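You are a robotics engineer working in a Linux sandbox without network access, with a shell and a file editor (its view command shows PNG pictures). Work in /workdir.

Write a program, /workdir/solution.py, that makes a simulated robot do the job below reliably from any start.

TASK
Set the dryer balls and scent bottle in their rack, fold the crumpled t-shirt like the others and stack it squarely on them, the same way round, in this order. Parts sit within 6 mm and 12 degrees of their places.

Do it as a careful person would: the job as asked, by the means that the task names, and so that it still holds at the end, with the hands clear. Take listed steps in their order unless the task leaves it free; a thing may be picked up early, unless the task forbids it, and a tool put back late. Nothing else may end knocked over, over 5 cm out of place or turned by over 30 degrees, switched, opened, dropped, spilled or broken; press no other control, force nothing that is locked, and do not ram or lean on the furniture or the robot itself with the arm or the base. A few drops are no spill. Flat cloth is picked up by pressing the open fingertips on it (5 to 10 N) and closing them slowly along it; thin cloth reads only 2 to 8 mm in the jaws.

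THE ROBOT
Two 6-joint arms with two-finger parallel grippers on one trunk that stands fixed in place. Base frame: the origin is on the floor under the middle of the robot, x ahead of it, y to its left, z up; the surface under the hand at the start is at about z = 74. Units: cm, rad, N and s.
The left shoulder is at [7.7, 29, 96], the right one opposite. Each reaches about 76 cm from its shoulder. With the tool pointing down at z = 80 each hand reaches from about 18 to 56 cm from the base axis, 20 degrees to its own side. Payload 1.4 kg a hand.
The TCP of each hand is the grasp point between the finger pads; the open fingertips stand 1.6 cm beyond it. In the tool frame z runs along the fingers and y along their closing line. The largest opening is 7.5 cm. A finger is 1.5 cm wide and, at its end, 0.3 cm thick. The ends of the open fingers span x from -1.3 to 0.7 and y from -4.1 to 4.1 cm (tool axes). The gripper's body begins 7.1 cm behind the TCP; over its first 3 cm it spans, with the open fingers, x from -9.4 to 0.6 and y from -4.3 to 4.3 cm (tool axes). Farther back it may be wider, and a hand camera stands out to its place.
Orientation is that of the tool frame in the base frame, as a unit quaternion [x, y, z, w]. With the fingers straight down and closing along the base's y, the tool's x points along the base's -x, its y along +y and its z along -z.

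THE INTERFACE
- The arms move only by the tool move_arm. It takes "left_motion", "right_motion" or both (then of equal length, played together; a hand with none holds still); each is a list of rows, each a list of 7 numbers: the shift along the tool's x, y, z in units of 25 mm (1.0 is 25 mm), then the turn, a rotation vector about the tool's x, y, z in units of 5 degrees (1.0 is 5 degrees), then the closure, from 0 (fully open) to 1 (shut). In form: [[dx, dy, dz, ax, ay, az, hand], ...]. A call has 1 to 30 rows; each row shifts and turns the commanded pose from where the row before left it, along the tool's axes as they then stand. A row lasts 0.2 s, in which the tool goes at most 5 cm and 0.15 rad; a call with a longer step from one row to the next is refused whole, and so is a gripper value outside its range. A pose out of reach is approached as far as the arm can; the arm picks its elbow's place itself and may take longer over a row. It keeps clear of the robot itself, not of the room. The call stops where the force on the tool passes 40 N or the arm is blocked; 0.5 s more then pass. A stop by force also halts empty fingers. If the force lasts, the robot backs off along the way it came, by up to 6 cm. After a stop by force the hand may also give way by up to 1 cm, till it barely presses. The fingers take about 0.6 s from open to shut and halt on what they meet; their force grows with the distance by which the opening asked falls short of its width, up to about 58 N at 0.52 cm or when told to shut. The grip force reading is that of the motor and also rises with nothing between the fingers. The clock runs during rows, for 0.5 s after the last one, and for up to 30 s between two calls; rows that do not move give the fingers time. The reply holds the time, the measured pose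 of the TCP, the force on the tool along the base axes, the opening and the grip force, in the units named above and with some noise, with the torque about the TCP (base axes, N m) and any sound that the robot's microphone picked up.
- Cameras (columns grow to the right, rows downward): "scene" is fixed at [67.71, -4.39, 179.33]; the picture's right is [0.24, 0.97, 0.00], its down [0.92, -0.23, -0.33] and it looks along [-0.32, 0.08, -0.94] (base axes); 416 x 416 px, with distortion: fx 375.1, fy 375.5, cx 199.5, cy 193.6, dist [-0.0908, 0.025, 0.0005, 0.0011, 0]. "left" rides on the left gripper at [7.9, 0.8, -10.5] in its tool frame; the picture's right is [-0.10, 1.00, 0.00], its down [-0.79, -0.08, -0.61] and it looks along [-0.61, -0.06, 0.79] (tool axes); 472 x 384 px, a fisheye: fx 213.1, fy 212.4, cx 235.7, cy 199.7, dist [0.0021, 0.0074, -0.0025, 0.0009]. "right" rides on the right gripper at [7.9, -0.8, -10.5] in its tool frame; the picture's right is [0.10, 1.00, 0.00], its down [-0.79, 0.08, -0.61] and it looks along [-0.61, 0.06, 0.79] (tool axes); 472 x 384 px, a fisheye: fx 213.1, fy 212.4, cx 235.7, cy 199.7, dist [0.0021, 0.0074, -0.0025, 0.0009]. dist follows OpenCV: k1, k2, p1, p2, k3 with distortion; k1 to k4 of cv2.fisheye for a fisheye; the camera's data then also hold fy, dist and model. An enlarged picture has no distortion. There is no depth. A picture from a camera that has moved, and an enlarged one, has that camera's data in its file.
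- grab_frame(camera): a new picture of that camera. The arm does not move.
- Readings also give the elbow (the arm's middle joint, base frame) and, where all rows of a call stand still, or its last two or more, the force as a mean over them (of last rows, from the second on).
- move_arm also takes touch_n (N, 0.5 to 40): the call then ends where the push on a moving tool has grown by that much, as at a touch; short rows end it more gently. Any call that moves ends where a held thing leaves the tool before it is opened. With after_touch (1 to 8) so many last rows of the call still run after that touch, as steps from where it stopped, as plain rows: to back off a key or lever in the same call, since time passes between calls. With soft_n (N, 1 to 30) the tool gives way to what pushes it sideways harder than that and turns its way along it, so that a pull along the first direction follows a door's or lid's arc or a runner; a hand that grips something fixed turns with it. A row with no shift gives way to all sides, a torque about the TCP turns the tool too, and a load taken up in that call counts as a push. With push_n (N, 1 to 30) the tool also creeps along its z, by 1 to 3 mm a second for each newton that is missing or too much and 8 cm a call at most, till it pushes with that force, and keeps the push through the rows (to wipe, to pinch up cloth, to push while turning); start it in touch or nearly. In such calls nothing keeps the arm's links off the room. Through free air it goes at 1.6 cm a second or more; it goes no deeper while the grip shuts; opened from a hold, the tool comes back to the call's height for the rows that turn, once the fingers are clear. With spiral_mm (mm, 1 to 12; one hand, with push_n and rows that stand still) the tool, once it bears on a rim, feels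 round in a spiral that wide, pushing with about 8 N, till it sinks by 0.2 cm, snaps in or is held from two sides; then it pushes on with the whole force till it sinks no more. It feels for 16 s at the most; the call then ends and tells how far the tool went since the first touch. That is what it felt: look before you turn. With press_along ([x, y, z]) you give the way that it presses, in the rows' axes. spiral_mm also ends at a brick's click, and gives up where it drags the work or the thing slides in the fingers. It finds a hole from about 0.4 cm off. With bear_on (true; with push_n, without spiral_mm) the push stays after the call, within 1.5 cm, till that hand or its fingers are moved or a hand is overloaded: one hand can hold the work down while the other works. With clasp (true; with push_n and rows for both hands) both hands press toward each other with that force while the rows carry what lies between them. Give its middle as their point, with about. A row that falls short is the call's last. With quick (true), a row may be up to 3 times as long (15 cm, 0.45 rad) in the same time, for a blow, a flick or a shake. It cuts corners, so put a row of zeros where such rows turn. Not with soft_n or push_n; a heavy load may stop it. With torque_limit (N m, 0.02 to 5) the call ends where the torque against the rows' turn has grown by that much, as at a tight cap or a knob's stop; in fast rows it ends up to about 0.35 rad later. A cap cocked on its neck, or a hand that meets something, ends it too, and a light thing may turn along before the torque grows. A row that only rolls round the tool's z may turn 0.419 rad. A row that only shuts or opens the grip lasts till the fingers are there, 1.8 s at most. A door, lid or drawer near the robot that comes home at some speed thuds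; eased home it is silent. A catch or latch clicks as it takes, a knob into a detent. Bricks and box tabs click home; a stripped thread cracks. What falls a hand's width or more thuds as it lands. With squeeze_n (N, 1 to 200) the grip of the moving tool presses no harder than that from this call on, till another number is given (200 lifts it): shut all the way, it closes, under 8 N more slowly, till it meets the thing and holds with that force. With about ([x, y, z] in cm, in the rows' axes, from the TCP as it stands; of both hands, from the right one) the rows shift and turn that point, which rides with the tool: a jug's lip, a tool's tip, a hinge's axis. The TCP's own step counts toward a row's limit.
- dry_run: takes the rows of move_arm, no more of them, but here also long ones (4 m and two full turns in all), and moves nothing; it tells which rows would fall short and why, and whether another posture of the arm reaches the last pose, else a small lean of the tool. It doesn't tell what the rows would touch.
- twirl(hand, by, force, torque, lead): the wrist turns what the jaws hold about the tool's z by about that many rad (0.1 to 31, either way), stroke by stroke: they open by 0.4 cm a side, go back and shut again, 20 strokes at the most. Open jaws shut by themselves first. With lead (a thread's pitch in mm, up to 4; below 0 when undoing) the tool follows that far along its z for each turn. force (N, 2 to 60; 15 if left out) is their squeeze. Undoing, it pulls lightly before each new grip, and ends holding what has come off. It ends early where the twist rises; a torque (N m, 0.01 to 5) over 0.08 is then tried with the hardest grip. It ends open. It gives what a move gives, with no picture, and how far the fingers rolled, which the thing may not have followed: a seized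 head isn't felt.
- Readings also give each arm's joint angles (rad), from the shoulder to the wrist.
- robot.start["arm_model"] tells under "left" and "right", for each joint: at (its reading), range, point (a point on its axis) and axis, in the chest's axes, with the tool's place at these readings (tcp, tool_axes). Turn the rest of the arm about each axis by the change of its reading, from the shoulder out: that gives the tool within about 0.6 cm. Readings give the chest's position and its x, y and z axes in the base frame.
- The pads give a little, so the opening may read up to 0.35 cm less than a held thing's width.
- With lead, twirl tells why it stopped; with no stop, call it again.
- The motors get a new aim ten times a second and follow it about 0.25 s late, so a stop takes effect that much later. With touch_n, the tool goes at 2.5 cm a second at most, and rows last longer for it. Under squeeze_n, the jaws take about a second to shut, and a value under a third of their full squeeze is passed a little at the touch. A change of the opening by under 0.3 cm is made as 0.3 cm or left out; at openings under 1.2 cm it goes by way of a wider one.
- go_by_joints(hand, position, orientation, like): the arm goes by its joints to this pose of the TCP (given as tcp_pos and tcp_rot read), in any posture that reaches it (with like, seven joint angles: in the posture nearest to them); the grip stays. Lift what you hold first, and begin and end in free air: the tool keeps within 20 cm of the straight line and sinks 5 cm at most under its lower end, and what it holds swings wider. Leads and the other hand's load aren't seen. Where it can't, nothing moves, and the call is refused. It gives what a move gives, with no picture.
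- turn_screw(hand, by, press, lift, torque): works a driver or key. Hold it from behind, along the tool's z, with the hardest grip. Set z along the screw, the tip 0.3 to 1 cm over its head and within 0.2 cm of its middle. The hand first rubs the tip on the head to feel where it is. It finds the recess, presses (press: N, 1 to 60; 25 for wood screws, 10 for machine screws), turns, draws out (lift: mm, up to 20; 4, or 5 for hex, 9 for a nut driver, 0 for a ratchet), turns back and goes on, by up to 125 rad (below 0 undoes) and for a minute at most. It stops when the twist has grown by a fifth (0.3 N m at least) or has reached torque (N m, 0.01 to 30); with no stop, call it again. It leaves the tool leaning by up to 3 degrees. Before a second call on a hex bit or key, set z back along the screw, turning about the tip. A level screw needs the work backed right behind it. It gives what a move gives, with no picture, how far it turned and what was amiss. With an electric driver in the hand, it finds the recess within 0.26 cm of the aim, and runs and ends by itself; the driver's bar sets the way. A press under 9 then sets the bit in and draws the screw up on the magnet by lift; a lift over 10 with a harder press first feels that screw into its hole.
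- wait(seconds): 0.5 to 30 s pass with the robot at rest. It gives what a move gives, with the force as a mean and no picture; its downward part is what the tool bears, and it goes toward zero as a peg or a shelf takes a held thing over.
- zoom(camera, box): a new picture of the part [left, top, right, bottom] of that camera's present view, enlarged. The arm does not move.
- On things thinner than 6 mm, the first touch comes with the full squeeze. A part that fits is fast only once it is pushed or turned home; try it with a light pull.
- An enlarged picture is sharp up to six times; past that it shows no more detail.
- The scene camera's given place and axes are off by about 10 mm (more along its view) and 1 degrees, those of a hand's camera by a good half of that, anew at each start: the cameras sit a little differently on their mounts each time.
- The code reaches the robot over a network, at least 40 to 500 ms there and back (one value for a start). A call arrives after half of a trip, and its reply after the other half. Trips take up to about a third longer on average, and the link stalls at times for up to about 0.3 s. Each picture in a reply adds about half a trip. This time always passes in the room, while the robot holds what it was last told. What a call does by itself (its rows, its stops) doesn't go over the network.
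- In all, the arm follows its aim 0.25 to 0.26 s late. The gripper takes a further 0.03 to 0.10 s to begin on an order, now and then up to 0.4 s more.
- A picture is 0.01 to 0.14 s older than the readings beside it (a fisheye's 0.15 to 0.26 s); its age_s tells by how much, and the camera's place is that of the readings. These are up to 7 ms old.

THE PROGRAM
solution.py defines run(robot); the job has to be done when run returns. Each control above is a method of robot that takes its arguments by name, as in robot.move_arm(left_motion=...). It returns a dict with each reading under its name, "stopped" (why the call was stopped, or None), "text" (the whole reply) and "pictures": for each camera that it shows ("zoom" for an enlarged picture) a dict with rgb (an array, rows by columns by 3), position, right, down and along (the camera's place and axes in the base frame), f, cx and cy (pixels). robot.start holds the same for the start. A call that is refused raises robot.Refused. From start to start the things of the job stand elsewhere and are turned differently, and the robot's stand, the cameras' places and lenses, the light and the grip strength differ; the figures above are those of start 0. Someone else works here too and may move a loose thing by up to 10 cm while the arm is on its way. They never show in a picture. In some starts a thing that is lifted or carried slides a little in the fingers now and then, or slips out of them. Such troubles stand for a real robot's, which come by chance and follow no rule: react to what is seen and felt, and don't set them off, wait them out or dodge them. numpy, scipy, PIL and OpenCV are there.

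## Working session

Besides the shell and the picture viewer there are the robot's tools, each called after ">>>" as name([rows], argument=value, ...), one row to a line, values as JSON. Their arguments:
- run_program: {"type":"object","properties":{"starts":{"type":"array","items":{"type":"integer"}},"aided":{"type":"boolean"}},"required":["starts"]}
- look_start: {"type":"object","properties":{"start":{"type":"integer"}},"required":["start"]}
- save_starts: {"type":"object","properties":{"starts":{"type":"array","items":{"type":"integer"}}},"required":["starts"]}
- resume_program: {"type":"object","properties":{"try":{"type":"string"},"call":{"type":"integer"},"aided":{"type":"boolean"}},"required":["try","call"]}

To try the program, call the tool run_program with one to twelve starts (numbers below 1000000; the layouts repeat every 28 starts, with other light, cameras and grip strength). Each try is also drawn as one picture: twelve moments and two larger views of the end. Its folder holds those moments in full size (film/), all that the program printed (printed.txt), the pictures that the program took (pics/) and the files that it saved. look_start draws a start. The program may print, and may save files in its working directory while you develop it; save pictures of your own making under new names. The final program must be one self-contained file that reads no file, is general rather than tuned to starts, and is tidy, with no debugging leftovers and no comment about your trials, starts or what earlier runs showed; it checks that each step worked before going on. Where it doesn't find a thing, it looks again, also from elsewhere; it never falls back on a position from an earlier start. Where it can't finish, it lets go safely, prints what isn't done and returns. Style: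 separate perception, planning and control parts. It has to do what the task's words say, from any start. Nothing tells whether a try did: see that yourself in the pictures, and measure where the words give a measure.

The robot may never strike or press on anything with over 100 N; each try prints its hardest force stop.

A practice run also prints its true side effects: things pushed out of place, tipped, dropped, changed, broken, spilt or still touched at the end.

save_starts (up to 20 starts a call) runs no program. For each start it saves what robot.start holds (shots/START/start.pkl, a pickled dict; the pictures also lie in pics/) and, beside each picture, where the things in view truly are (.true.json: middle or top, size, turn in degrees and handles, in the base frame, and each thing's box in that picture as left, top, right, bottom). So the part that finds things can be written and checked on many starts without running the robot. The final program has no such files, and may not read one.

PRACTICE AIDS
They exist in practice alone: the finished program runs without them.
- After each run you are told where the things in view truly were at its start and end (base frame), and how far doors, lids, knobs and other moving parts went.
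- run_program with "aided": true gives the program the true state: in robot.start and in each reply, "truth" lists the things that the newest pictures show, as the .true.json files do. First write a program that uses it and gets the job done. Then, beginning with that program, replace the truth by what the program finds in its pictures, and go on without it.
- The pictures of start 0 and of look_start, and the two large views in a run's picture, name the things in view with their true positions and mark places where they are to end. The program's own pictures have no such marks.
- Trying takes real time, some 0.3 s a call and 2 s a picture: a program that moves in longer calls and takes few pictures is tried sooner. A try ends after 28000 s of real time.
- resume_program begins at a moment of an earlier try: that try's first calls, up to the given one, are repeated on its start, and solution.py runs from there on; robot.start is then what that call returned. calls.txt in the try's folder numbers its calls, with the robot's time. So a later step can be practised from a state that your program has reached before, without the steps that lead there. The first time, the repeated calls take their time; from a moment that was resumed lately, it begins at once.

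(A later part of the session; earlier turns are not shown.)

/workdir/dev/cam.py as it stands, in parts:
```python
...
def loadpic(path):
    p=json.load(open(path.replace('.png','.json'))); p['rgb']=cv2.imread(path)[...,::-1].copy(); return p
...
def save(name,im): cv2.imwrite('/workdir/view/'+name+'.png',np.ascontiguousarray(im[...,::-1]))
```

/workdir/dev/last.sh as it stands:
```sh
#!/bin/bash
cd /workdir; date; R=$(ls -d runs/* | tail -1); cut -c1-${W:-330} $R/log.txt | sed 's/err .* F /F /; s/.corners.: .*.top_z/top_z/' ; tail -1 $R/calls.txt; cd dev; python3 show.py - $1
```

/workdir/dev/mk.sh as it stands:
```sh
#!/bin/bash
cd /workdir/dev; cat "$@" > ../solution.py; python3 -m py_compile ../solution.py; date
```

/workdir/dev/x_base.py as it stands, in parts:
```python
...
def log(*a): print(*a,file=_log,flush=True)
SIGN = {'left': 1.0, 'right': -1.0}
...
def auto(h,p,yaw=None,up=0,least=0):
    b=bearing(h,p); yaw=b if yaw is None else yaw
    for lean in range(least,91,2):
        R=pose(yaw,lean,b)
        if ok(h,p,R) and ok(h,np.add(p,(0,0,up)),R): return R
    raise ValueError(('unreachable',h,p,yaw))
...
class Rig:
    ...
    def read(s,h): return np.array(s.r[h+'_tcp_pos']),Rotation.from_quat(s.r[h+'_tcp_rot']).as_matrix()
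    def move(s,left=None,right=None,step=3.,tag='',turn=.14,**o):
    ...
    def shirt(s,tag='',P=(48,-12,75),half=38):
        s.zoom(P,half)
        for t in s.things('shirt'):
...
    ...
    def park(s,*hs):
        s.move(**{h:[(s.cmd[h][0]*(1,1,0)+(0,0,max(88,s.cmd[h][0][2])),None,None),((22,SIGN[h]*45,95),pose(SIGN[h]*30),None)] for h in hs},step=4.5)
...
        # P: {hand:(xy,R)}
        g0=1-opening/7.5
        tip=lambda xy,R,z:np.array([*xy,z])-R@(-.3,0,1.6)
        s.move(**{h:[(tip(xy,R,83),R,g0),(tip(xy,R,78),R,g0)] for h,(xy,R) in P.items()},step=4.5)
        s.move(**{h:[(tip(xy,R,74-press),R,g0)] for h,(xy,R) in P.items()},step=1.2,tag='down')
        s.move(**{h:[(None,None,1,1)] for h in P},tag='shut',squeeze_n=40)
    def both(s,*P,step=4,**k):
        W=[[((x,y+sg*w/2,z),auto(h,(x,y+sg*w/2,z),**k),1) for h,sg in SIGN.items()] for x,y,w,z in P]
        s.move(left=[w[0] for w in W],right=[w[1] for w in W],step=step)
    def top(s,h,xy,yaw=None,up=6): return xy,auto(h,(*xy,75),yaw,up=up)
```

>>> resume_program(try="runs/008_start14", call=116, aided=true)

```text
start 14: the program ran to its end; ended at 249 s after 11 calls; force stops 0; side effects: none; picture: runs/012_start14/film.png
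truly, at the start (base frame, cm): wooden ball rack middle [55.9, 34.9, 74.9], turned 93.0 degrees; wool dryer ball middle [47.6, 3.8, 76.6], turned -4.0 degrees; wool dryer ball middle [67.3, 3.4, 76.6], turned -174.0 degrees; wool dryer ball middle [53.1, 21.6, 76.6], turned 3.0 degrees; wool dryer ball middle [41.5, 19.9, 76.6], turned 33.0 degrees; wool dryer ball middle [43.2, -5.8, 76.6], turned 35.0 degrees; wool dryer ball middle [35.1, -21.6, 76.6], turned -111.0 degrees; scent bottle middle [42.5, -15.3, 77.2], turned 22.0 degrees; teal t-shirt middle [57.2, -14.0, 76.2], its own corners (two of the hem, then the upper outer ends) [[52.1, -16.4, 74.3], [57.6, -13.4, 74.2], [60.4, -20.2, 74.1], [52.8, -2.5, 74.1]], the middle of its top edge [61.7, -10.5, 74.2], 22% lying open
truly, at the end (base frame, cm): wooden ball rack middle [55.9, 34.9, 74.9], turned 93.0 degrees; wool dryer ball middle [57.7, 38.3, 77.5], turned 80.0 degrees; wool dryer ball middle [51.5, 31.4, 77.5], turned -178.0 degrees; wool dryer ball middle [64.5, 32.0, 77.6], turned -44.0 degrees; wool dryer ball middle [64.1, 38.6, 77.5], turned 93.0 degrees; wool dryer ball middle [57.9, 31.6, 77.5], turned 28.0 degrees; wool dryer ball middle [51.2, 38.1, 77.5], turned 0.0 degrees; scent bottle middle [45.8, 34.3, 77.7], turned 94.0 degrees; teal t-shirt middle [51.5, 0.2, 74.9], its own corners (two of the hem, then the upper outer ends) [[34.3, 15.4, 76.7], [34.4, -14.7, 75.4], [65.5, -15.9, 74.4], [65.4, 14.6, 74.2]], the middle of its top edge [51.6, 0.9, 74.2], 63% lying open; folded teal t-shirt middle [59.9, -42.9, 77.1], turned -93.0 degrees; folded teal t-shirt middle [59.8, -42.9, 75.0], turned -96.0 degrees
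```

```bash
/workdir/dev/last.sh 151:999
```

```text
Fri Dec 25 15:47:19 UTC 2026
 t 231.4 left at [58.38  6.23 80.51] F [1.9, -0.6, 1.3] open 3.01 0.0 
 t 231.4 right at [ 54.33 -22.96  80.67] F [5.8, -0.2, 0.2] open 2.99 0.1 
down t 233.2 left at [58.84  6.   76.54] F [-6.7, 3.7, 5.9] open 3.01 0.0 
down t 233.2 right at [ 54.6  -23.    75.83] F [-7.1, -0.9, 2.8] open 2.99 0.2 
shut t 235.6 left at [59.01  5.7  76.54] F [-6.4, 2.3, 4.3] open 0.22 37.5 
shut t 235.6 right at [ 54.63 -22.8   75.86] F [5.7, 1.3, 3.1] open 0.23 37.6 
 t 239.5 left at [ 39.99  14.27 122.04] F [-0.1, 0.7, 0.2] open 0.22 37.5 
 t 239.5 right at [ 40.01 -15.   121.85] F [1.7, 0.0, -0.9] open 0.23 37.2 
 t 241.1 left at [ 39.89  14.4  122.09] F [2.9, -0.9, 3.7] open 0.22 37.1 
 t 241.1 right at [ 39.74 -14.8  122.09] F [3.2, 0.5, 4.3] open 0.23 37.5 
 t 244.2 left at [34.45 13.72 76.88] F [2.5, 0.2, -0.5] open 0.22 37.7 
 t 244.2 right at [ 33.44 -14.4   76.76] F [2.4, 0.6, 0.4] open 0.23 37.4 
SHIRT held wall 46 {'centre': [51.6, 0.3, 74.9], top_z': 79.1, 'own_corners': [[35.9, 14.4, 75.4], [34.3, -14.9, 75.0], [65.5, -15.9, 74.4], [65.6, 14.6, 74.2]], 'lies_open': 0.63, 'neck': [51.6, 0.9, 74.2]}
 t 245.7 left at [34.33 14.03 76.79] F [3.3, 0.6, 2.6] open 3.0 0.1 
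 t 245.7 right at [ 33.34 -14.46  76.73] F [2.3, 1.2, -1.3] open 3.04 0.1 
 t 248.6 left at [22.46 44.34 95.02] F [-2.0, -2.8, -1.5] open 3.01 0.1 
 t 248.6 right at [ 21.88 -44.95  95.55] F [-0.6, 2.3, -1.8] open 3.04 0.1 
SHIRT free wall 58 {'centre': [51.5, 0.2, 74.9], top_z': 79.2, 'own_corners': [[34.3, 15.4, 76.7], [34.4, -14.7, 75.4], [65.5, -15.9, 74.4], [65.4, 14.6, 74.2]], 'lies_open': 0.63, 'neck': [51.6, 0.9, 74.2]}
127 248.9 s zoom
/workdir/runs/012_start14 2
```

View /workdir/view/a.png

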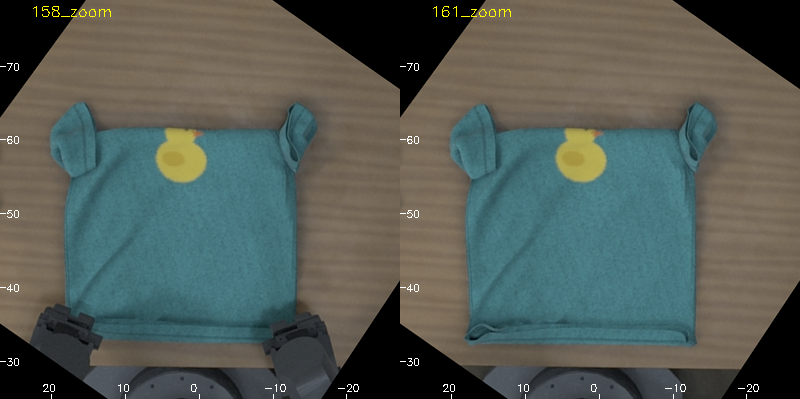

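```bash
cd /workdir/dev; cat > x1.py <<'E'
def run(robot):
    g=Rig(robot)
    g.pinch({'left':g.top('left',(52.3,-4.3),-20),'right':g.top('right',(47.5,-16.7),0)},opening=3.)
    robot.grab_frame(camera='left'); robot.grab_frame(camera='right')
    g.both((48,-9,16,90),(50,-2,22,105),(55,0,26,117),yaw=0)
    for w in (28,30,32,34,36):
        g.both((55,0,w,117),yaw=0,step=.5)
        log('gap',w,g.read('left')[0][1]-g.read('right')[0][1])
        if w in (30,34): g.shirt('hang',(55,0,105),25); robot.grab_frame(camera='left')
    g.both((66,0,34,116),(66,0,34,112),yaw=0)
    g.both((50,0,34,90),(38,0,34,80),(32,0,34,77),yaw=0)
    g.move(left=[(None,None,.6,1)],right=[(None,None,.6,1)])
    g.park('left','right')
    g.shirt('free',(50,0,75),28)
E
./mk.sh x_base.py x1.py
```

```text
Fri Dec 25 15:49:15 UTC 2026
```

>>> resume_program(try="runs/005_start14", call=80, aided=true)

```text
start 14: the program ran to its end; ended at 191 s after 20 calls; force stops 0; side effects: none; picture: runs/013_start14/film.png
truly, at the start (base frame, cm): wooden ball rack middle [55.9, 34.9, 74.9], turned 93.0 degrees; wool dryer ball middle [47.6, 3.8, 76.6], turned -4.0 degrees; wool dryer ball middle [67.3, 3.4, 76.6], turned -174.0 degrees; wool dryer ball middle [53.1, 21.6, 76.6], turned 3.0 degrees; wool dryer ball middle [41.5, 19.9, 76.6], turned 33.0 degrees; wool dryer ball middle [43.2, -5.8, 76.6], turned 35.0 degrees; wool dryer ball middle [35.1, -21.6, 76.6], turned -111.0 degrees; scent bottle middle [42.5, -15.3, 77.2], turned 22.0 degrees; teal t-shirt middle [57.2, -14.0, 76.2], its own corners (two of the hem, then the upper outer ends) [[52.1, -16.4, 74.3], [57.6, -13.4, 74.2], [60.4, -20.2, 74.1], [52.8, -2.5, 74.1]], the middle of its top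 edge [61.7, -10.5, 74.2], 22% lying open
truly, at the end (base frame, cm): wooden ball rack middle [55.9, 34.9, 74.9], turned 93.0 degrees; wool dryer ball middle [57.7, 38.3, 77.5], turned 80.0 degrees; wool dryer ball middle [51.5, 31.4, 77.5], turned -178.0 degrees; wool dryer ball middle [64.5, 32.0, 77.6], turned -44.0 degrees; wool dryer ball middle [64.1, 38.6, 77.5], turned 93.0 degrees; wool dryer ball middle [57.9, 31.6, 77.5], turned 28.0 degrees; wool dryer ball middle [51.2, 38.1, 77.5], turned 0.0 degrees; scent bottle middle [45.8, 34.3, 77.7], turned 94.0 degrees; teal t-shirt middle [47.2, -2.9, 74.6], its own corners (two of the hem, then the upper outer ends) [[39.8, -16.9, 74.1], [43.4, -18.8, 74.2], [68.3, -8.9, 74.1], [32.0, 18.3, 75.1]], the middle of its top edge [57.3, 13.5, 74.2], 80% lying open; folded teal t-shirt middle [59.9, -42.9, 77.1], turned -93.0 degrees; folded teal t-shirt middle [59.8, -42.9, 75.0], turned -96.0 degrees
```

```bash
sed -i 's/| sed .s\/err .\* F \/F \/; /| sed '"'"'s\/\\] \\[[^]]*\\] F \/] F \/; /' /workdir/dev/last.sh; cat /workdir/dev/last.sh;  /workdir/dev/last.sh 104:999
```

```text
#!/bin/bash
cd /workdir; date; R=$(ls -d runs/* | tail -1); cut -c1-${W:-330} $R/log.txt | sed 's/\] \[[^]]*\] F /] F /; s/.corners.: .*.top_z/top_z/' ; tail -1 $R/calls.txt; cd dev; python3 show.py - $1
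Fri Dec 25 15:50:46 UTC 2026
 t 165.7 left at [51.8  -4.31 80.97] err [ 0.28 -0.49  1.63] F [4.7, -3.1, 0.5] open 3.11 0.0 
 t 165.7 right at [ 47.48 -16.91  80.85] err [ 0.28 -0.21  1.25] F [3.8, 0.4, 1.0] open 3.11 0.1 
down t 168.0 left at [52.09 -4.58 76.67] err [ 0.57 -0.76  2.63] F [-2.4, 2.4, 5.3] open 3.11 0.0 
down t 168.0 right at [ 47.42 -16.59  75.9 ] err [0.22 0.11 1.6 ] F [-4.6, -2.5, 4.5] open 2.8 0.2 
shut t 170.4 left at [52.3  -4.79 76.63] err [ 0.78 -0.97  2.59] F [-5.1, 2.8, 3.7] open 0.23 37.1 
shut t 170.4 right at [ 47.47 -16.3   75.91] err [0.27 0.4  1.61] F [-1.4, -0.1, 4.2] open 0.31 37.6 
 t 174.5 left at [ 54.98  12.73 116.69] err [-0.02 -0.27 -0.31] F [-7.9, 2.3, -6.8] open 0.23 36.7 
 t 174.5 right at [ 54.79 -13.18 115.91] err [-0.21 -0.18 -1.09] F [-0.2, -0.1, -1.0] open 0.3 36.8 
 t 175.7 left at [ 55.07  13.53 116.66] err [ 0.07 -0.47 -0.34] F [5.9, -2.3, 5.0] open 0.23 36.7 
 t 175.7 right at [ 54.73 -14.17 116.34] err [-0.27 -0.17 -0.66] F [2.6, 2.3, 1.3] open 0.3 36.9 
gap 28 27.7
 t 176.8 left at [ 55.28  14.66 116.79] err [ 0.28 -0.34 -0.21] F [6.5, -2.4, 4.2] open 0.23 36.4 
 t 176.8 right at [ 54.75 -15.18 116.34] err [-0.25 -0.18 -0.66] F [5.6, 1.8, 3.5] open 0.3 37.3 
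gap 30 29.84
SHIRT hang wall 41 {'centre': [58.0, -3.6, 100.1], top_z': 117.0, 'own_corners': [[52.2, -16.4, 103.4], [52.8, -16.6, 103.2], [60.7, -11.2, 77.4], [56.3, 14.3, 114.3]], 'lies_open': 0.19, 'neck': [56.9, 10.5, 89.9]}
 t 178.6 left at [ 54.83  15.79 117.61] err [-0.17 -0.21  0.61] F [-4.4, 0.3, -4.6] open 0.23 37.1 
 t 178.6 right at [ 54.52 -16.03 117.67] err [-0.48 -0.03  0.67] F [2.2, 1.3, 2.5] open 0.3 36.8 
gap 32 31.82
 t 180.2 left at [ 55.05  16.97 116.8 ] err [ 0.05 -0.03 -0.2 ] F [-2.2, 0.1, -2.1] open 0.23 37.2 
 t 180.2 right at [ 54.78 -16.97 116.59] err [-0.22  0.03 -0.41] F [-1.5, 0.6, -2.6] open 0.3 37.2 
gap 34 33.94
SHIRT hang wall 50 {'centre': [57.6, -3.5, 100.8], top_z': 117.3, 'own_corners': [[55.0, -16.0, 102.5], [51.9, -18.7, 104.0], [59.7, -11.0, 77.8], [56.0, 16.6, 114.4]], 'lies_open': 0.17, 'neck': [56.8, 11.2, 90.2]}
 t 181.9 left at [ 55.11  17.67 116.92] err [ 0.11 -0.33 -0.08] F [5.5, -1.8, 5.3] open 0.23 36.8 
 t 181.9 right at [ 54.75 -17.99 116.3 ] err [-0.25  0.01 -0.7 ] F [5.7, 2.5, 4.8] open 0.3 36.7 
gap 36 35.66
 t 183.4 left at [ 65.81  16.65 113.48] err [-0.19 -0.35  1.48] F [8.5, -1.2, 5.5] open 0.23 37.1 
 t 183.4 right at [ 65.64 -17.13 112.5 ] err [-0.36 -0.13  0.5 ] F [7.5, 2.2, 3.2] open 0.3 36.8 
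 t 187.0 left at [32.73 16.65 77.11] err [ 0.73 -0.35  0.11] F [4.9, -0.6, -1.4] open 0.23 36.8 
 t 187.0 right at [ 32.08 -17.01  77.19] err [ 0.08 -0.01  0.19] F [5.3, 0.8, -3.0] open 0.3 36.9 
 t 188.1 left at [32.25 16.85 76.96] err [ 0.25 -0.15 -0.04] F [1.2, 0.2, -1.5] open 3.04 0.0 
 t 188.1 right at [ 31.99 -17.02  77.16] err [-0.01 -0.02  0.16] F [1.6, 0.3, -0.6] open 3.0 0.1 
 t 190.8 left at [22.12 44.51 94.71] err [ 0.12 -0.49 -0.29] F [-3.5, -2.0, -2.9] open 3.04 0.0 
 t 190.8 right at [ 21.62 -45.17  95.08] err [-0.38 -0.17  0.08] F [-2.5, 2.6, -1.3] open 3.0 0.1 
SHIRT free wall 75 {'centre': [47.2, -2.9, 74.6], top_z': 77.0, 'own_corners': [[39.8, -16.9, 74.1], [43.4, -18.8, 74.2], [68.3, -8.9, 74.1], [32.0, 18.3, 75.1]], 'lies_open': 0.8, 'neck': [57.3, 13.5, 74.2]}
100 191.0 s zoom
/workdir/runs/013_start14 7
```

View /workdir/view/a.png

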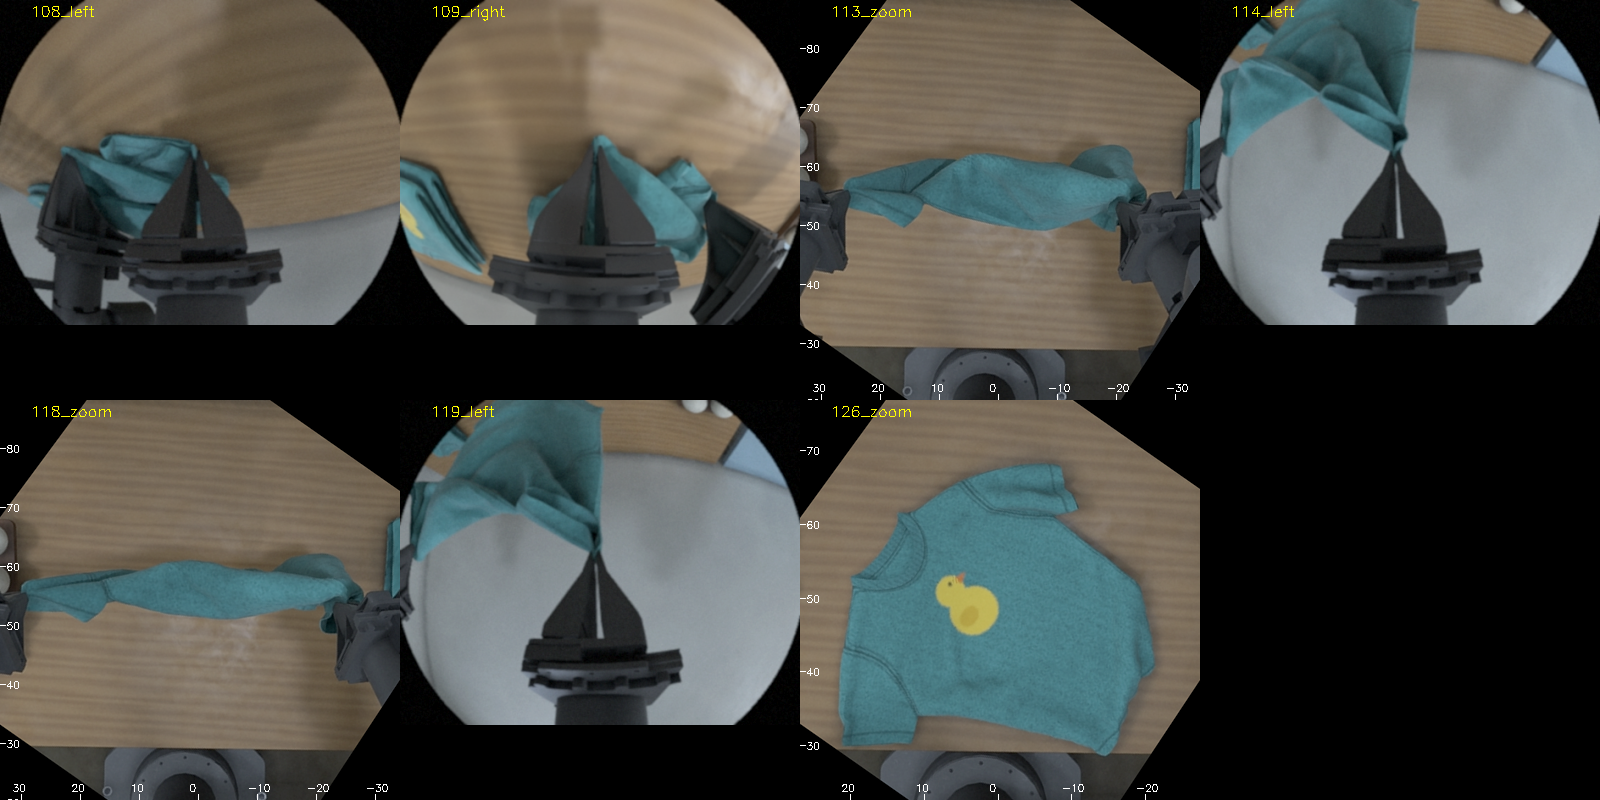

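```bash
cd /workdir/dev; python3 -c "
from cam import *
p=loadpic('../runs/013_start14/pics/126_zoom.png')
a=top(p,74.3,(25,72),(-25,25),20).copy()
for k in range(0,1000,100): a[k:k+1,::6]=255; a[::6,k:k+1]=255
save('a',a)
"
```

```text
(no output)
```

View /workdir/view/a.png

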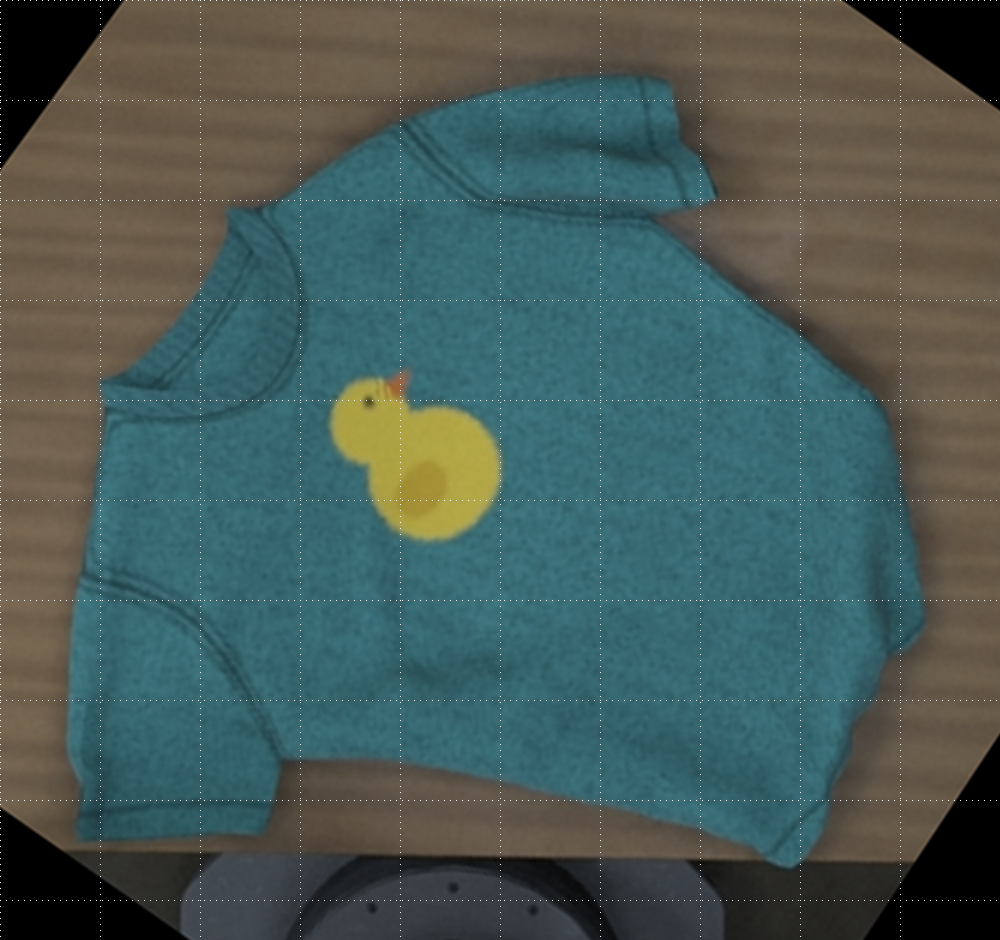

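```bash
cd /workdir/dev; cat >> x_base.py <<'E'
    def duo(s,*P,step=4,w=23,**k):
        # (x,y,z,theta): centre and direction of the right->left hand line
        W=[]
        for x,y,z,th in P:
            d=np.array([np.cos(np.radians(th)),np.sin(np.radians(th)),0])*w/2
            W.append([(np.array([x,y,z])+sg*d,auto(h,np.array([x,y,z])+sg*d,**k),1) for h,sg in SIGN.items()])
        s.move(left=[w[0] for w in W],right=[w[1] for w in W],step=step)
E
cat > x1.py <<'E'
def run(robot):
    g=Rig(robot)
    g.pinch({'left':g.top('left',(45.8,18)),'right':g.top('right',(64,3.9),up=0)},opening=3.)
    robot.grab_frame(camera='left'); robot.grab_frame(camera='right')
    g.duo((52,10,90,142),(48,14,105,160),(47,20,116,175))
    g.shirt('hang',(50,15,105),25); robot.grab_frame(camera='left'); robot.grab_frame(camera='right')
    g.duo((47,17,112,178),(48,2,93,180),(48,-10,83,180),(48,-20,78,180))
    g.move(left=[(None,None,.6,1)],right=[(None,None,.6,1)])
    g.park('left','right')
    g.shirt('free',(50,0,75),28)
E
./mk.sh x_base.py x1.py
```

```text
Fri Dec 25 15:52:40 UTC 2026
```

>>> resume_program(try="runs/013_start14", call=100, aided=true)

```text
start 14: the program crashed; ended at 204 s after 6 calls; force stops 0; side effects: db tee is still touched; picture: runs/014_start14/film.png
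truly, at the start (base frame, cm): wooden ball rack middle [55.9, 34.9, 74.9], turned 93.0 degrees; wool dryer ball middle [47.6, 3.8, 76.6], turned -4.0 degrees; wool dryer ball middle [67.3, 3.4, 76.6], turned -174.0 degrees; wool dryer ball middle [53.1, 21.6, 76.6], turned 3.0 degrees; wool dryer ball middle [41.5, 19.9, 76.6], turned 33.0 degrees; wool dryer ball middle [43.2, -5.8, 76.6], turned 35.0 degrees; wool dryer ball middle [35.1, -21.6, 76.6], turned -111.0 degrees; scent bottle middle [42.5, -15.3, 77.2], turned 22.0 degrees; teal t-shirt middle [57.2, -14.0, 76.2], its own corners (two of the hem, then the upper outer ends) [[52.1, -16.4, 74.3], [57.6, -13.4, 74.2], [60.4, -20.2, 74.1], [52.8, -2.5, 74.1]], the middle of its top edge [61.7, -10.5, 74.2], 22% lying open
truly, at the end (base frame, cm): wooden ball rack middle [55.9, 34.9, 74.9], turned 93.0 degrees; wool dryer ball middle [57.7, 38.3, 77.5], turned 80.0 degrees; wool dryer ball middle [51.5, 31.4, 77.5], turned -178.0 degrees; wool dryer ball middle [64.5, 32.0, 77.6], turned -44.0 degrees; wool dryer ball middle [64.1, 38.6, 77.5], turned 93.0 degrees; wool dryer ball middle [57.9, 31.6, 77.5], turned 28.0 degrees; wool dryer ball middle [51.2, 38.1, 77.5], turned 0.0 degrees; scent bottle middle [45.8, 34.3, 77.7], turned 94.0 degrees; teal t-shirt middle [47.7, -2.4, 74.6], its own corners (two of the hem, then the upper outer ends) [[39.9, -16.8, 74.1], [43.4, -18.8, 74.2], [69.9, -6.8, 74.1], [32.6, 18.3, 75.2]], the middle of its top edge [57.6, 13.1, 74.2], 81% lying open
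Traceback (most recent call last):
  File "solution.py", line 126, in run
    g.duo((52,10,90,142),(48,14,105,160),(47,20,116,175))
    ~~~~~^^^^^^^^^^^^^^^^^^^^^^^^^^^^^^^^^^^^^^^^^^^^^^^^
  File "solution.py", line 120, in duo
    W.append([(np.array([x,y,z])+sg*d,auto(h,np.array([x,y,z])+sg*d,**k),1) for h,sg in SIGN.items()])
                                      ~~~~^^^^^^^^^^^^^^^^^^^^^^^^^^^^^^
  File "solution.py", line 34, in auto
    raise ValueError(('unreachable',h,p,yaw))
ValueError: ('unreachable', 'right', array([ 58.46,  19.  , 116.  ]), np.float64(43.04756273010442))
```

```bash
/workdir/dev/last.sh 130:999
```

```text
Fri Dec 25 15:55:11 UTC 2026
 t 195.6 left at [46.06 18.41 80.85] err [0.55 0.32 1.25] F [-2.5, 1.1, 1.3] open 3.04 0.0 
 t 195.6 right at [63.8   3.03 80.41] err [ 0.97 -0.18  1.51] F [3.8, 1.2, 1.6] open 3.0 0.1 
down t 197.4 left at [46.12 18.33 75.73] err [0.61 0.24 1.43] F [-4.4, 1.8, 6.2] open 3.04 0.0 
down t 197.4 right at [64.45  3.5  76.96] err [1.62 0.29 3.36] F [-1.9, -1.9, 4.1] open 3.0 0.2 
shut t 203.1 left at [46.1  18.03 75.73] err [ 0.59 -0.06  1.43] F [-1.5, 0.2, 3.5] open 0.07 0.2 
shut t 203.1 right at [64.61  3.76 76.92] err [1.78 0.55 3.32] F [-2.5, -1.3, 3.7] open 0.25 38.3 
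106 203.6 s grab_frame
/workdir/runs/014_start14 2
```

View /workdir/view/a.png

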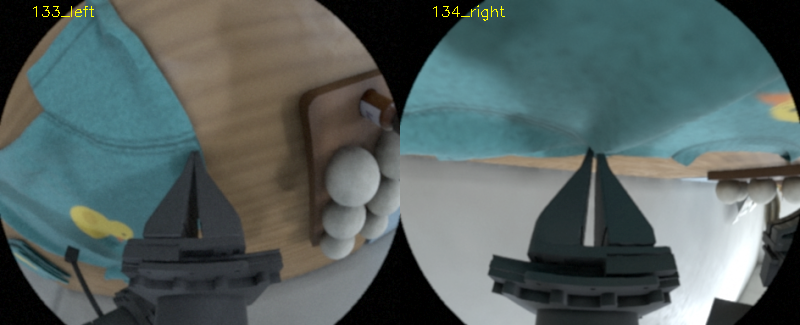

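```bash
cd /workdir; ls; ls dev runs; cat dev/x_base.py; cat dev/x1.py
```

```text
__pycache__
dev
pics
runs
shots
solution.py
start0
view
dev:
cam.py
kin.py
last.sh
mk.sh
show.py
x1.py
x_balls.py
x_base.py

runs:
003_start11
004_start0
005_start14
006_start14
007_start14
008_start14
009_start14
010_start14
011_start14
012_start14
013_start14
014_start14
import numpy as np, cv2, time, pickle
from scipy.spatial.transform import Rotation
np.set_printoptions(precision=2,suppress=True,linewidth=200)
_log=open('log.txt','a')
T0=time.time()
def log(*a): print(*a,file=_log,flush=True)
SIGN = {'left': 1.0, 'right': -1.0}
LOW = np.array([-2.583, -1.536, 0.5, -1.536, 0.035, -2.059])
HIGH = np.array([3.019, 2.059, 3.054, 1.536, 3.107, 2.059])
def ik(side, p, R):
    s = SIGN[side]
    w = np.asarray(p, float) - R @ (4.4, 0, 16.63) - (6.0, 30.0 * s, 96.0)
    yaw = np.arctan2(w[1], w[0])
    out = np.array([np.cos(yaw), np.sin(yaw), 0.0]); nrm = np.array([-out[1], out[0], 0.0])
    z = R[:, 2]
    pitch = np.arctan2(z @ out, z[2]) % (2 * np.pi)
    r = np.hypot(w[0], w[1]) - 2.0 - 7.4 * np.sin(pitch); h = w[2] - 7.4 * np.cos(pitch)
    c = (r * r + h * h - 26.4 ** 2 - 25.225 ** 2) / (2 * 26.4 * 25.225)
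    if abs(c) >= 1: return None
    bend = np.arccos(c)
    q2 = np.arctan2(r, h) - np.arctan2(25.225 * np.sin(bend), 26.4 + 25.225 * c)
    q3 = bend + 0.2402
    y0 = nrm - (nrm @ z) * z
    roll = np.arctan2(y0 @ R[:, 0], y0 @ R[:, 1])
    return np.array([-s * yaw, q2, q3, pitch - q2 - q3, np.pi / 2 + s * np.arcsin(z @ nrm), -s * roll])
def ok(h,p,R):
    q=ik(h,p,R); return q is not None and (q>LOW+.06).all() and (q<HIGH-.06).all()
def bearing(h,p): return np.degrees(np.arctan2(p[1]-30*SIGN[h],p[0]-6))
def auto(h,p,yaw=None,up=0,least=0):
    b=bearing(h,p); yaw=b if yaw is None else yaw
    for lean in range(least,91,2):
        R=pose(yaw,lean,b)
        if ok(h,p,R) and ok(h,np.add(p,(0,0,up)),R): return R
    raise ValueError(('unreachable',h,p,yaw))
def project(p, P):
    P=np.asarray(P,float); d=P-np.asarray(p['position'])
    x=d@np.asarray(p['right']); y=d@np.asarray(p['down']); z=d@np.asarray(p['along'])
    m=p.get('model'); k=p.get('dist')
    if m=='fisheye':
        r=np.hypot(x,y); t=np.arctan2(r,z); t2=t*t
        td=t*(1+t2*(k[0]+t2*(k[1]+t2*(k[2]+t2*k[3])))); s=td/np.maximum(r,1e-9)
        a,b=x*s,y*s
    else:
        a,b=x/z,y/z
        if k is not None:
            r2=a*a+b*b; g=1+r2*(k[0]+r2*(k[1]+r2*k[4]))
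            a,b=a*g+2*k[2]*a*b+k[3]*(r2+2*a*a), b*g+k[2]*(r2+2*b*b)+2*k[3]*a*b
    return np.stack([p['f']*a+p['cx'], p.get('fy',p['f'])*b+p['cy']],-1)
def pose(yaw=0., lean=0., toward=0.):
    yaw,lean,toward=np.radians([yaw,lean,toward])
    R = Rotation.from_rotvec([0, 0, yaw]).as_matrix() @ np.diag([-1., 1, -1])
    return Rotation.from_rotvec(lean * np.array([np.sin(toward), -np.cos(toward), 0])).as_matrix() @ R
class Rig:
    def __init__(s,robot):
        s.robot=robot; s.r=robot.start if 'left_tcp_pos' in robot.start else robot.wait(seconds=.5); s.cmd={}; s.grip={}
        for h in ('left','right'):
            s.cmd[h]=s.read(h); s.grip[h]=0. if s.r[h+'_opening']>7.2 else (1. if s.r[h+'_grasp_force']>3 else 1-s.r[h+'_opening']/7.5)
        s.scene=robot.start['pictures'].get('scene') or robot.grab_frame(camera='scene')['pictures']['scene']
    def read(s,h): return np.array(s.r[h+'_tcp_pos']),Rotation.from_quat(s.r[h+'_tcp_rot']).as_matrix()
    def move(s,left=None,right=None,step=3.,tag='',turn=.14,**o):
        # each: list of (p,R,grip[,n rows])
        W={h:w for h,w in (('left',left),('right',right)) if w}
        cur={h:(*s.cmd[h],s.grip[h]) for h in W}; rows={h:[] for h in W}
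        for k in range(max(len(w) for w in W.values())):
            tg={}; n=1
            for h,w in W.items():
                t=w[k] if k<len(w) else (None,None,None)
                tg[h]=[c if v is None else v for c,v in zip(cur[h],t[:3])]; tg[h][0]=np.array(tg[h][0],float)
                n=max(n,int(np.ceil(np.linalg.norm(tg[h][0]-cur[h][0])/step)),int(np.ceil(Rotation.from_matrix(cur[h][1].T@tg[h][1]).magnitude()/turn)),t[3] if len(t)>3 else 1)
            for h in W:
                p,R,g=cur[h]; rv=Rotation.from_matrix(R.T@tg[h][1]).as_rotvec()/n; d=(tg[h][0]-p)/n
                for i in range(n):
                    rows[h].append([float(v) for v in (*(R.T@d/2.5),*(rv/np.radians(5)),round(min(1,max(0,g+(tg[h][2]-g)*(i+1)/n)),4))]); R=R@Rotation.from_rotvec(rv).as_matrix()
                cur[h]=tuple(tg[h])
        N=len(next(iter(rows.values())))
        for a in range(0,N,30):
            s.r=s.robot.move_arm(**{h+'_motion':rows[h][a:a+30] for h in W},**o)
            notes={k:v for k,v in s.r.items() if isinstance(v,str) and k!='text' and 'allow' not in k}
            if s.r['stopped'] or any('reach' in k for k in notes): break
        for h in W:
            s.cmd[h]=cur[h][:2]; s.grip[h]=cur[h][2]
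            p,R=s.read(h)
            log(tag,'t',s.r['time_s'],h,'at',p,'err',p-s.cmd[h][0],np.degrees(Rotation.from_matrix(R@s.cmd[h][1].T).as_rotvec()),'F',s.r[h+'_ft_force'],'open',s.r[h+'_opening'],s.r[h+'_grasp_force'],str(list(notes.values())[-1:])[:90] if notes else '')
            if notes or 'push_n' in o: s.cmd[h]=(p,R)
        return s.r
    def zoom(s,P,half):
        u,v=project(s.scene,P); h=half*s.scene['f']/np.linalg.norm(np.array(P)-s.scene['position'])
        h=min(h,207); u=np.clip(u,h,415-h); v=np.clip(v,h,415-h)
        r=s.robot.zoom(camera='scene',box=[int(u-h),int(v-h),int(u+h),int(v+h)]); s.r['truth']=r.get('truth',[]); return r['pictures']['zoom']
    def things(s,name): return [t for t in s.r['truth'] if name in t['name']]
    def shirt(s,tag='',P=(48,-12,75),half=38):
        s.zoom(P,half)
        for t in s.things('shirt'):
            if 'lies_open' in t or 'folded' not in t['name']: log('SHIRT',tag,'wall %.0f'%(time.time()-T0),{k:v for k,v in t.items() if k not in('name','box')})
    def goto(s,h,p,R=None,grip=None,**o):
        R=auto(h,p) if R is None else R
        return s.move(**{h:[(p,R,grip)]},**o)
    def settle(s,h,p,n=1):
        for i in range(n):
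            e=np.array(p)-s.read(h)[0]
            s.move(**{h:[(s.cmd[h][0]+e,None,None,1)]},tag='settle')
    def park(s,*hs):
        s.move(**{h:[(s.cmd[h][0]*(1,1,0)+(0,0,max(88,s.cmd[h][0][2])),None,None),((22,SIGN[h]*45,95),pose(SIGN[h]*30),None)] for h in hs},step=4.5)
    def pinch(s,P,opening=4.,press=1.3,rows=3,**o):
        # P: {hand:(xy,R)}
        g0=1-opening/7.5
        tip=lambda xy,R,z:np.array([*xy,z])-R@(-.3,0,1.6)
        s.move(**{h:[(tip(xy,R,83),R,g0),(tip(xy,R,78),R,g0)] for h,(xy,R) in P.items()},step=4.5)
        s.move(**{h:[(tip(xy,R,74-press),R,g0)] for h,(xy,R) in P.items()},step=1.2,tag='down')
        s.move(**{h:[(None,None,1,1)] for h in P},tag='shut',squeeze_n=40)
    def both(s,*P,step=4,**k):
        W=[[((x,y+sg*w/2,z),auto(h,(x,y+sg*w/2,z),**k),1) for h,sg in SIGN.items()] for x,y,w,z in P]
        s.move(left=[w[0] for w in W],right=[w[1] for w in W],step=step)
    def top(s,h,xy,yaw=None,up=6): return xy,auto(h,(*xy,75),yaw,up=up)
    def duo(s,*P,step=4,w=23,**k):
        # (x,y,z,theta): centre and direction of the right->left hand line
        W=[]
        for x,y,z,th in P:
            d=np.array([np.cos(np.radians(th)),np.sin(np.radians(th)),0])*w/2
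            W.append([(np.array([x,y,z])+sg*d,auto(h,np.array([x,y,z])+sg*d,**k),1) for h,sg in SIGN.items()])
        s.move(left=[w[0] for w in W],right=[w[1] for w in W],step=step)
def run(robot):
    g=Rig(robot)
    g.pinch({'left':g.top('left',(45.8,18)),'right':g.top('right',(64,3.9),up=0)},opening=3.)
    robot.grab_frame(camera='left'); robot.grab_frame(camera='right')
    g.duo((52,10,90,142),(48,14,105,160),(47,20,116,175))
    g.shirt('hang',(50,15,105),25); robot.grab_frame(camera='left'); robot.grab_frame(camera='right')
    g.duo((47,17,112,178),(48,2,93,180),(48,-10,83,180),(48,-20,78,180))
    g.move(left=[(None,None,.6,1)],right=[(None,None,.6,1)])
    g.park('left','right')
    g.shirt('free',(50,0,75),28)
```

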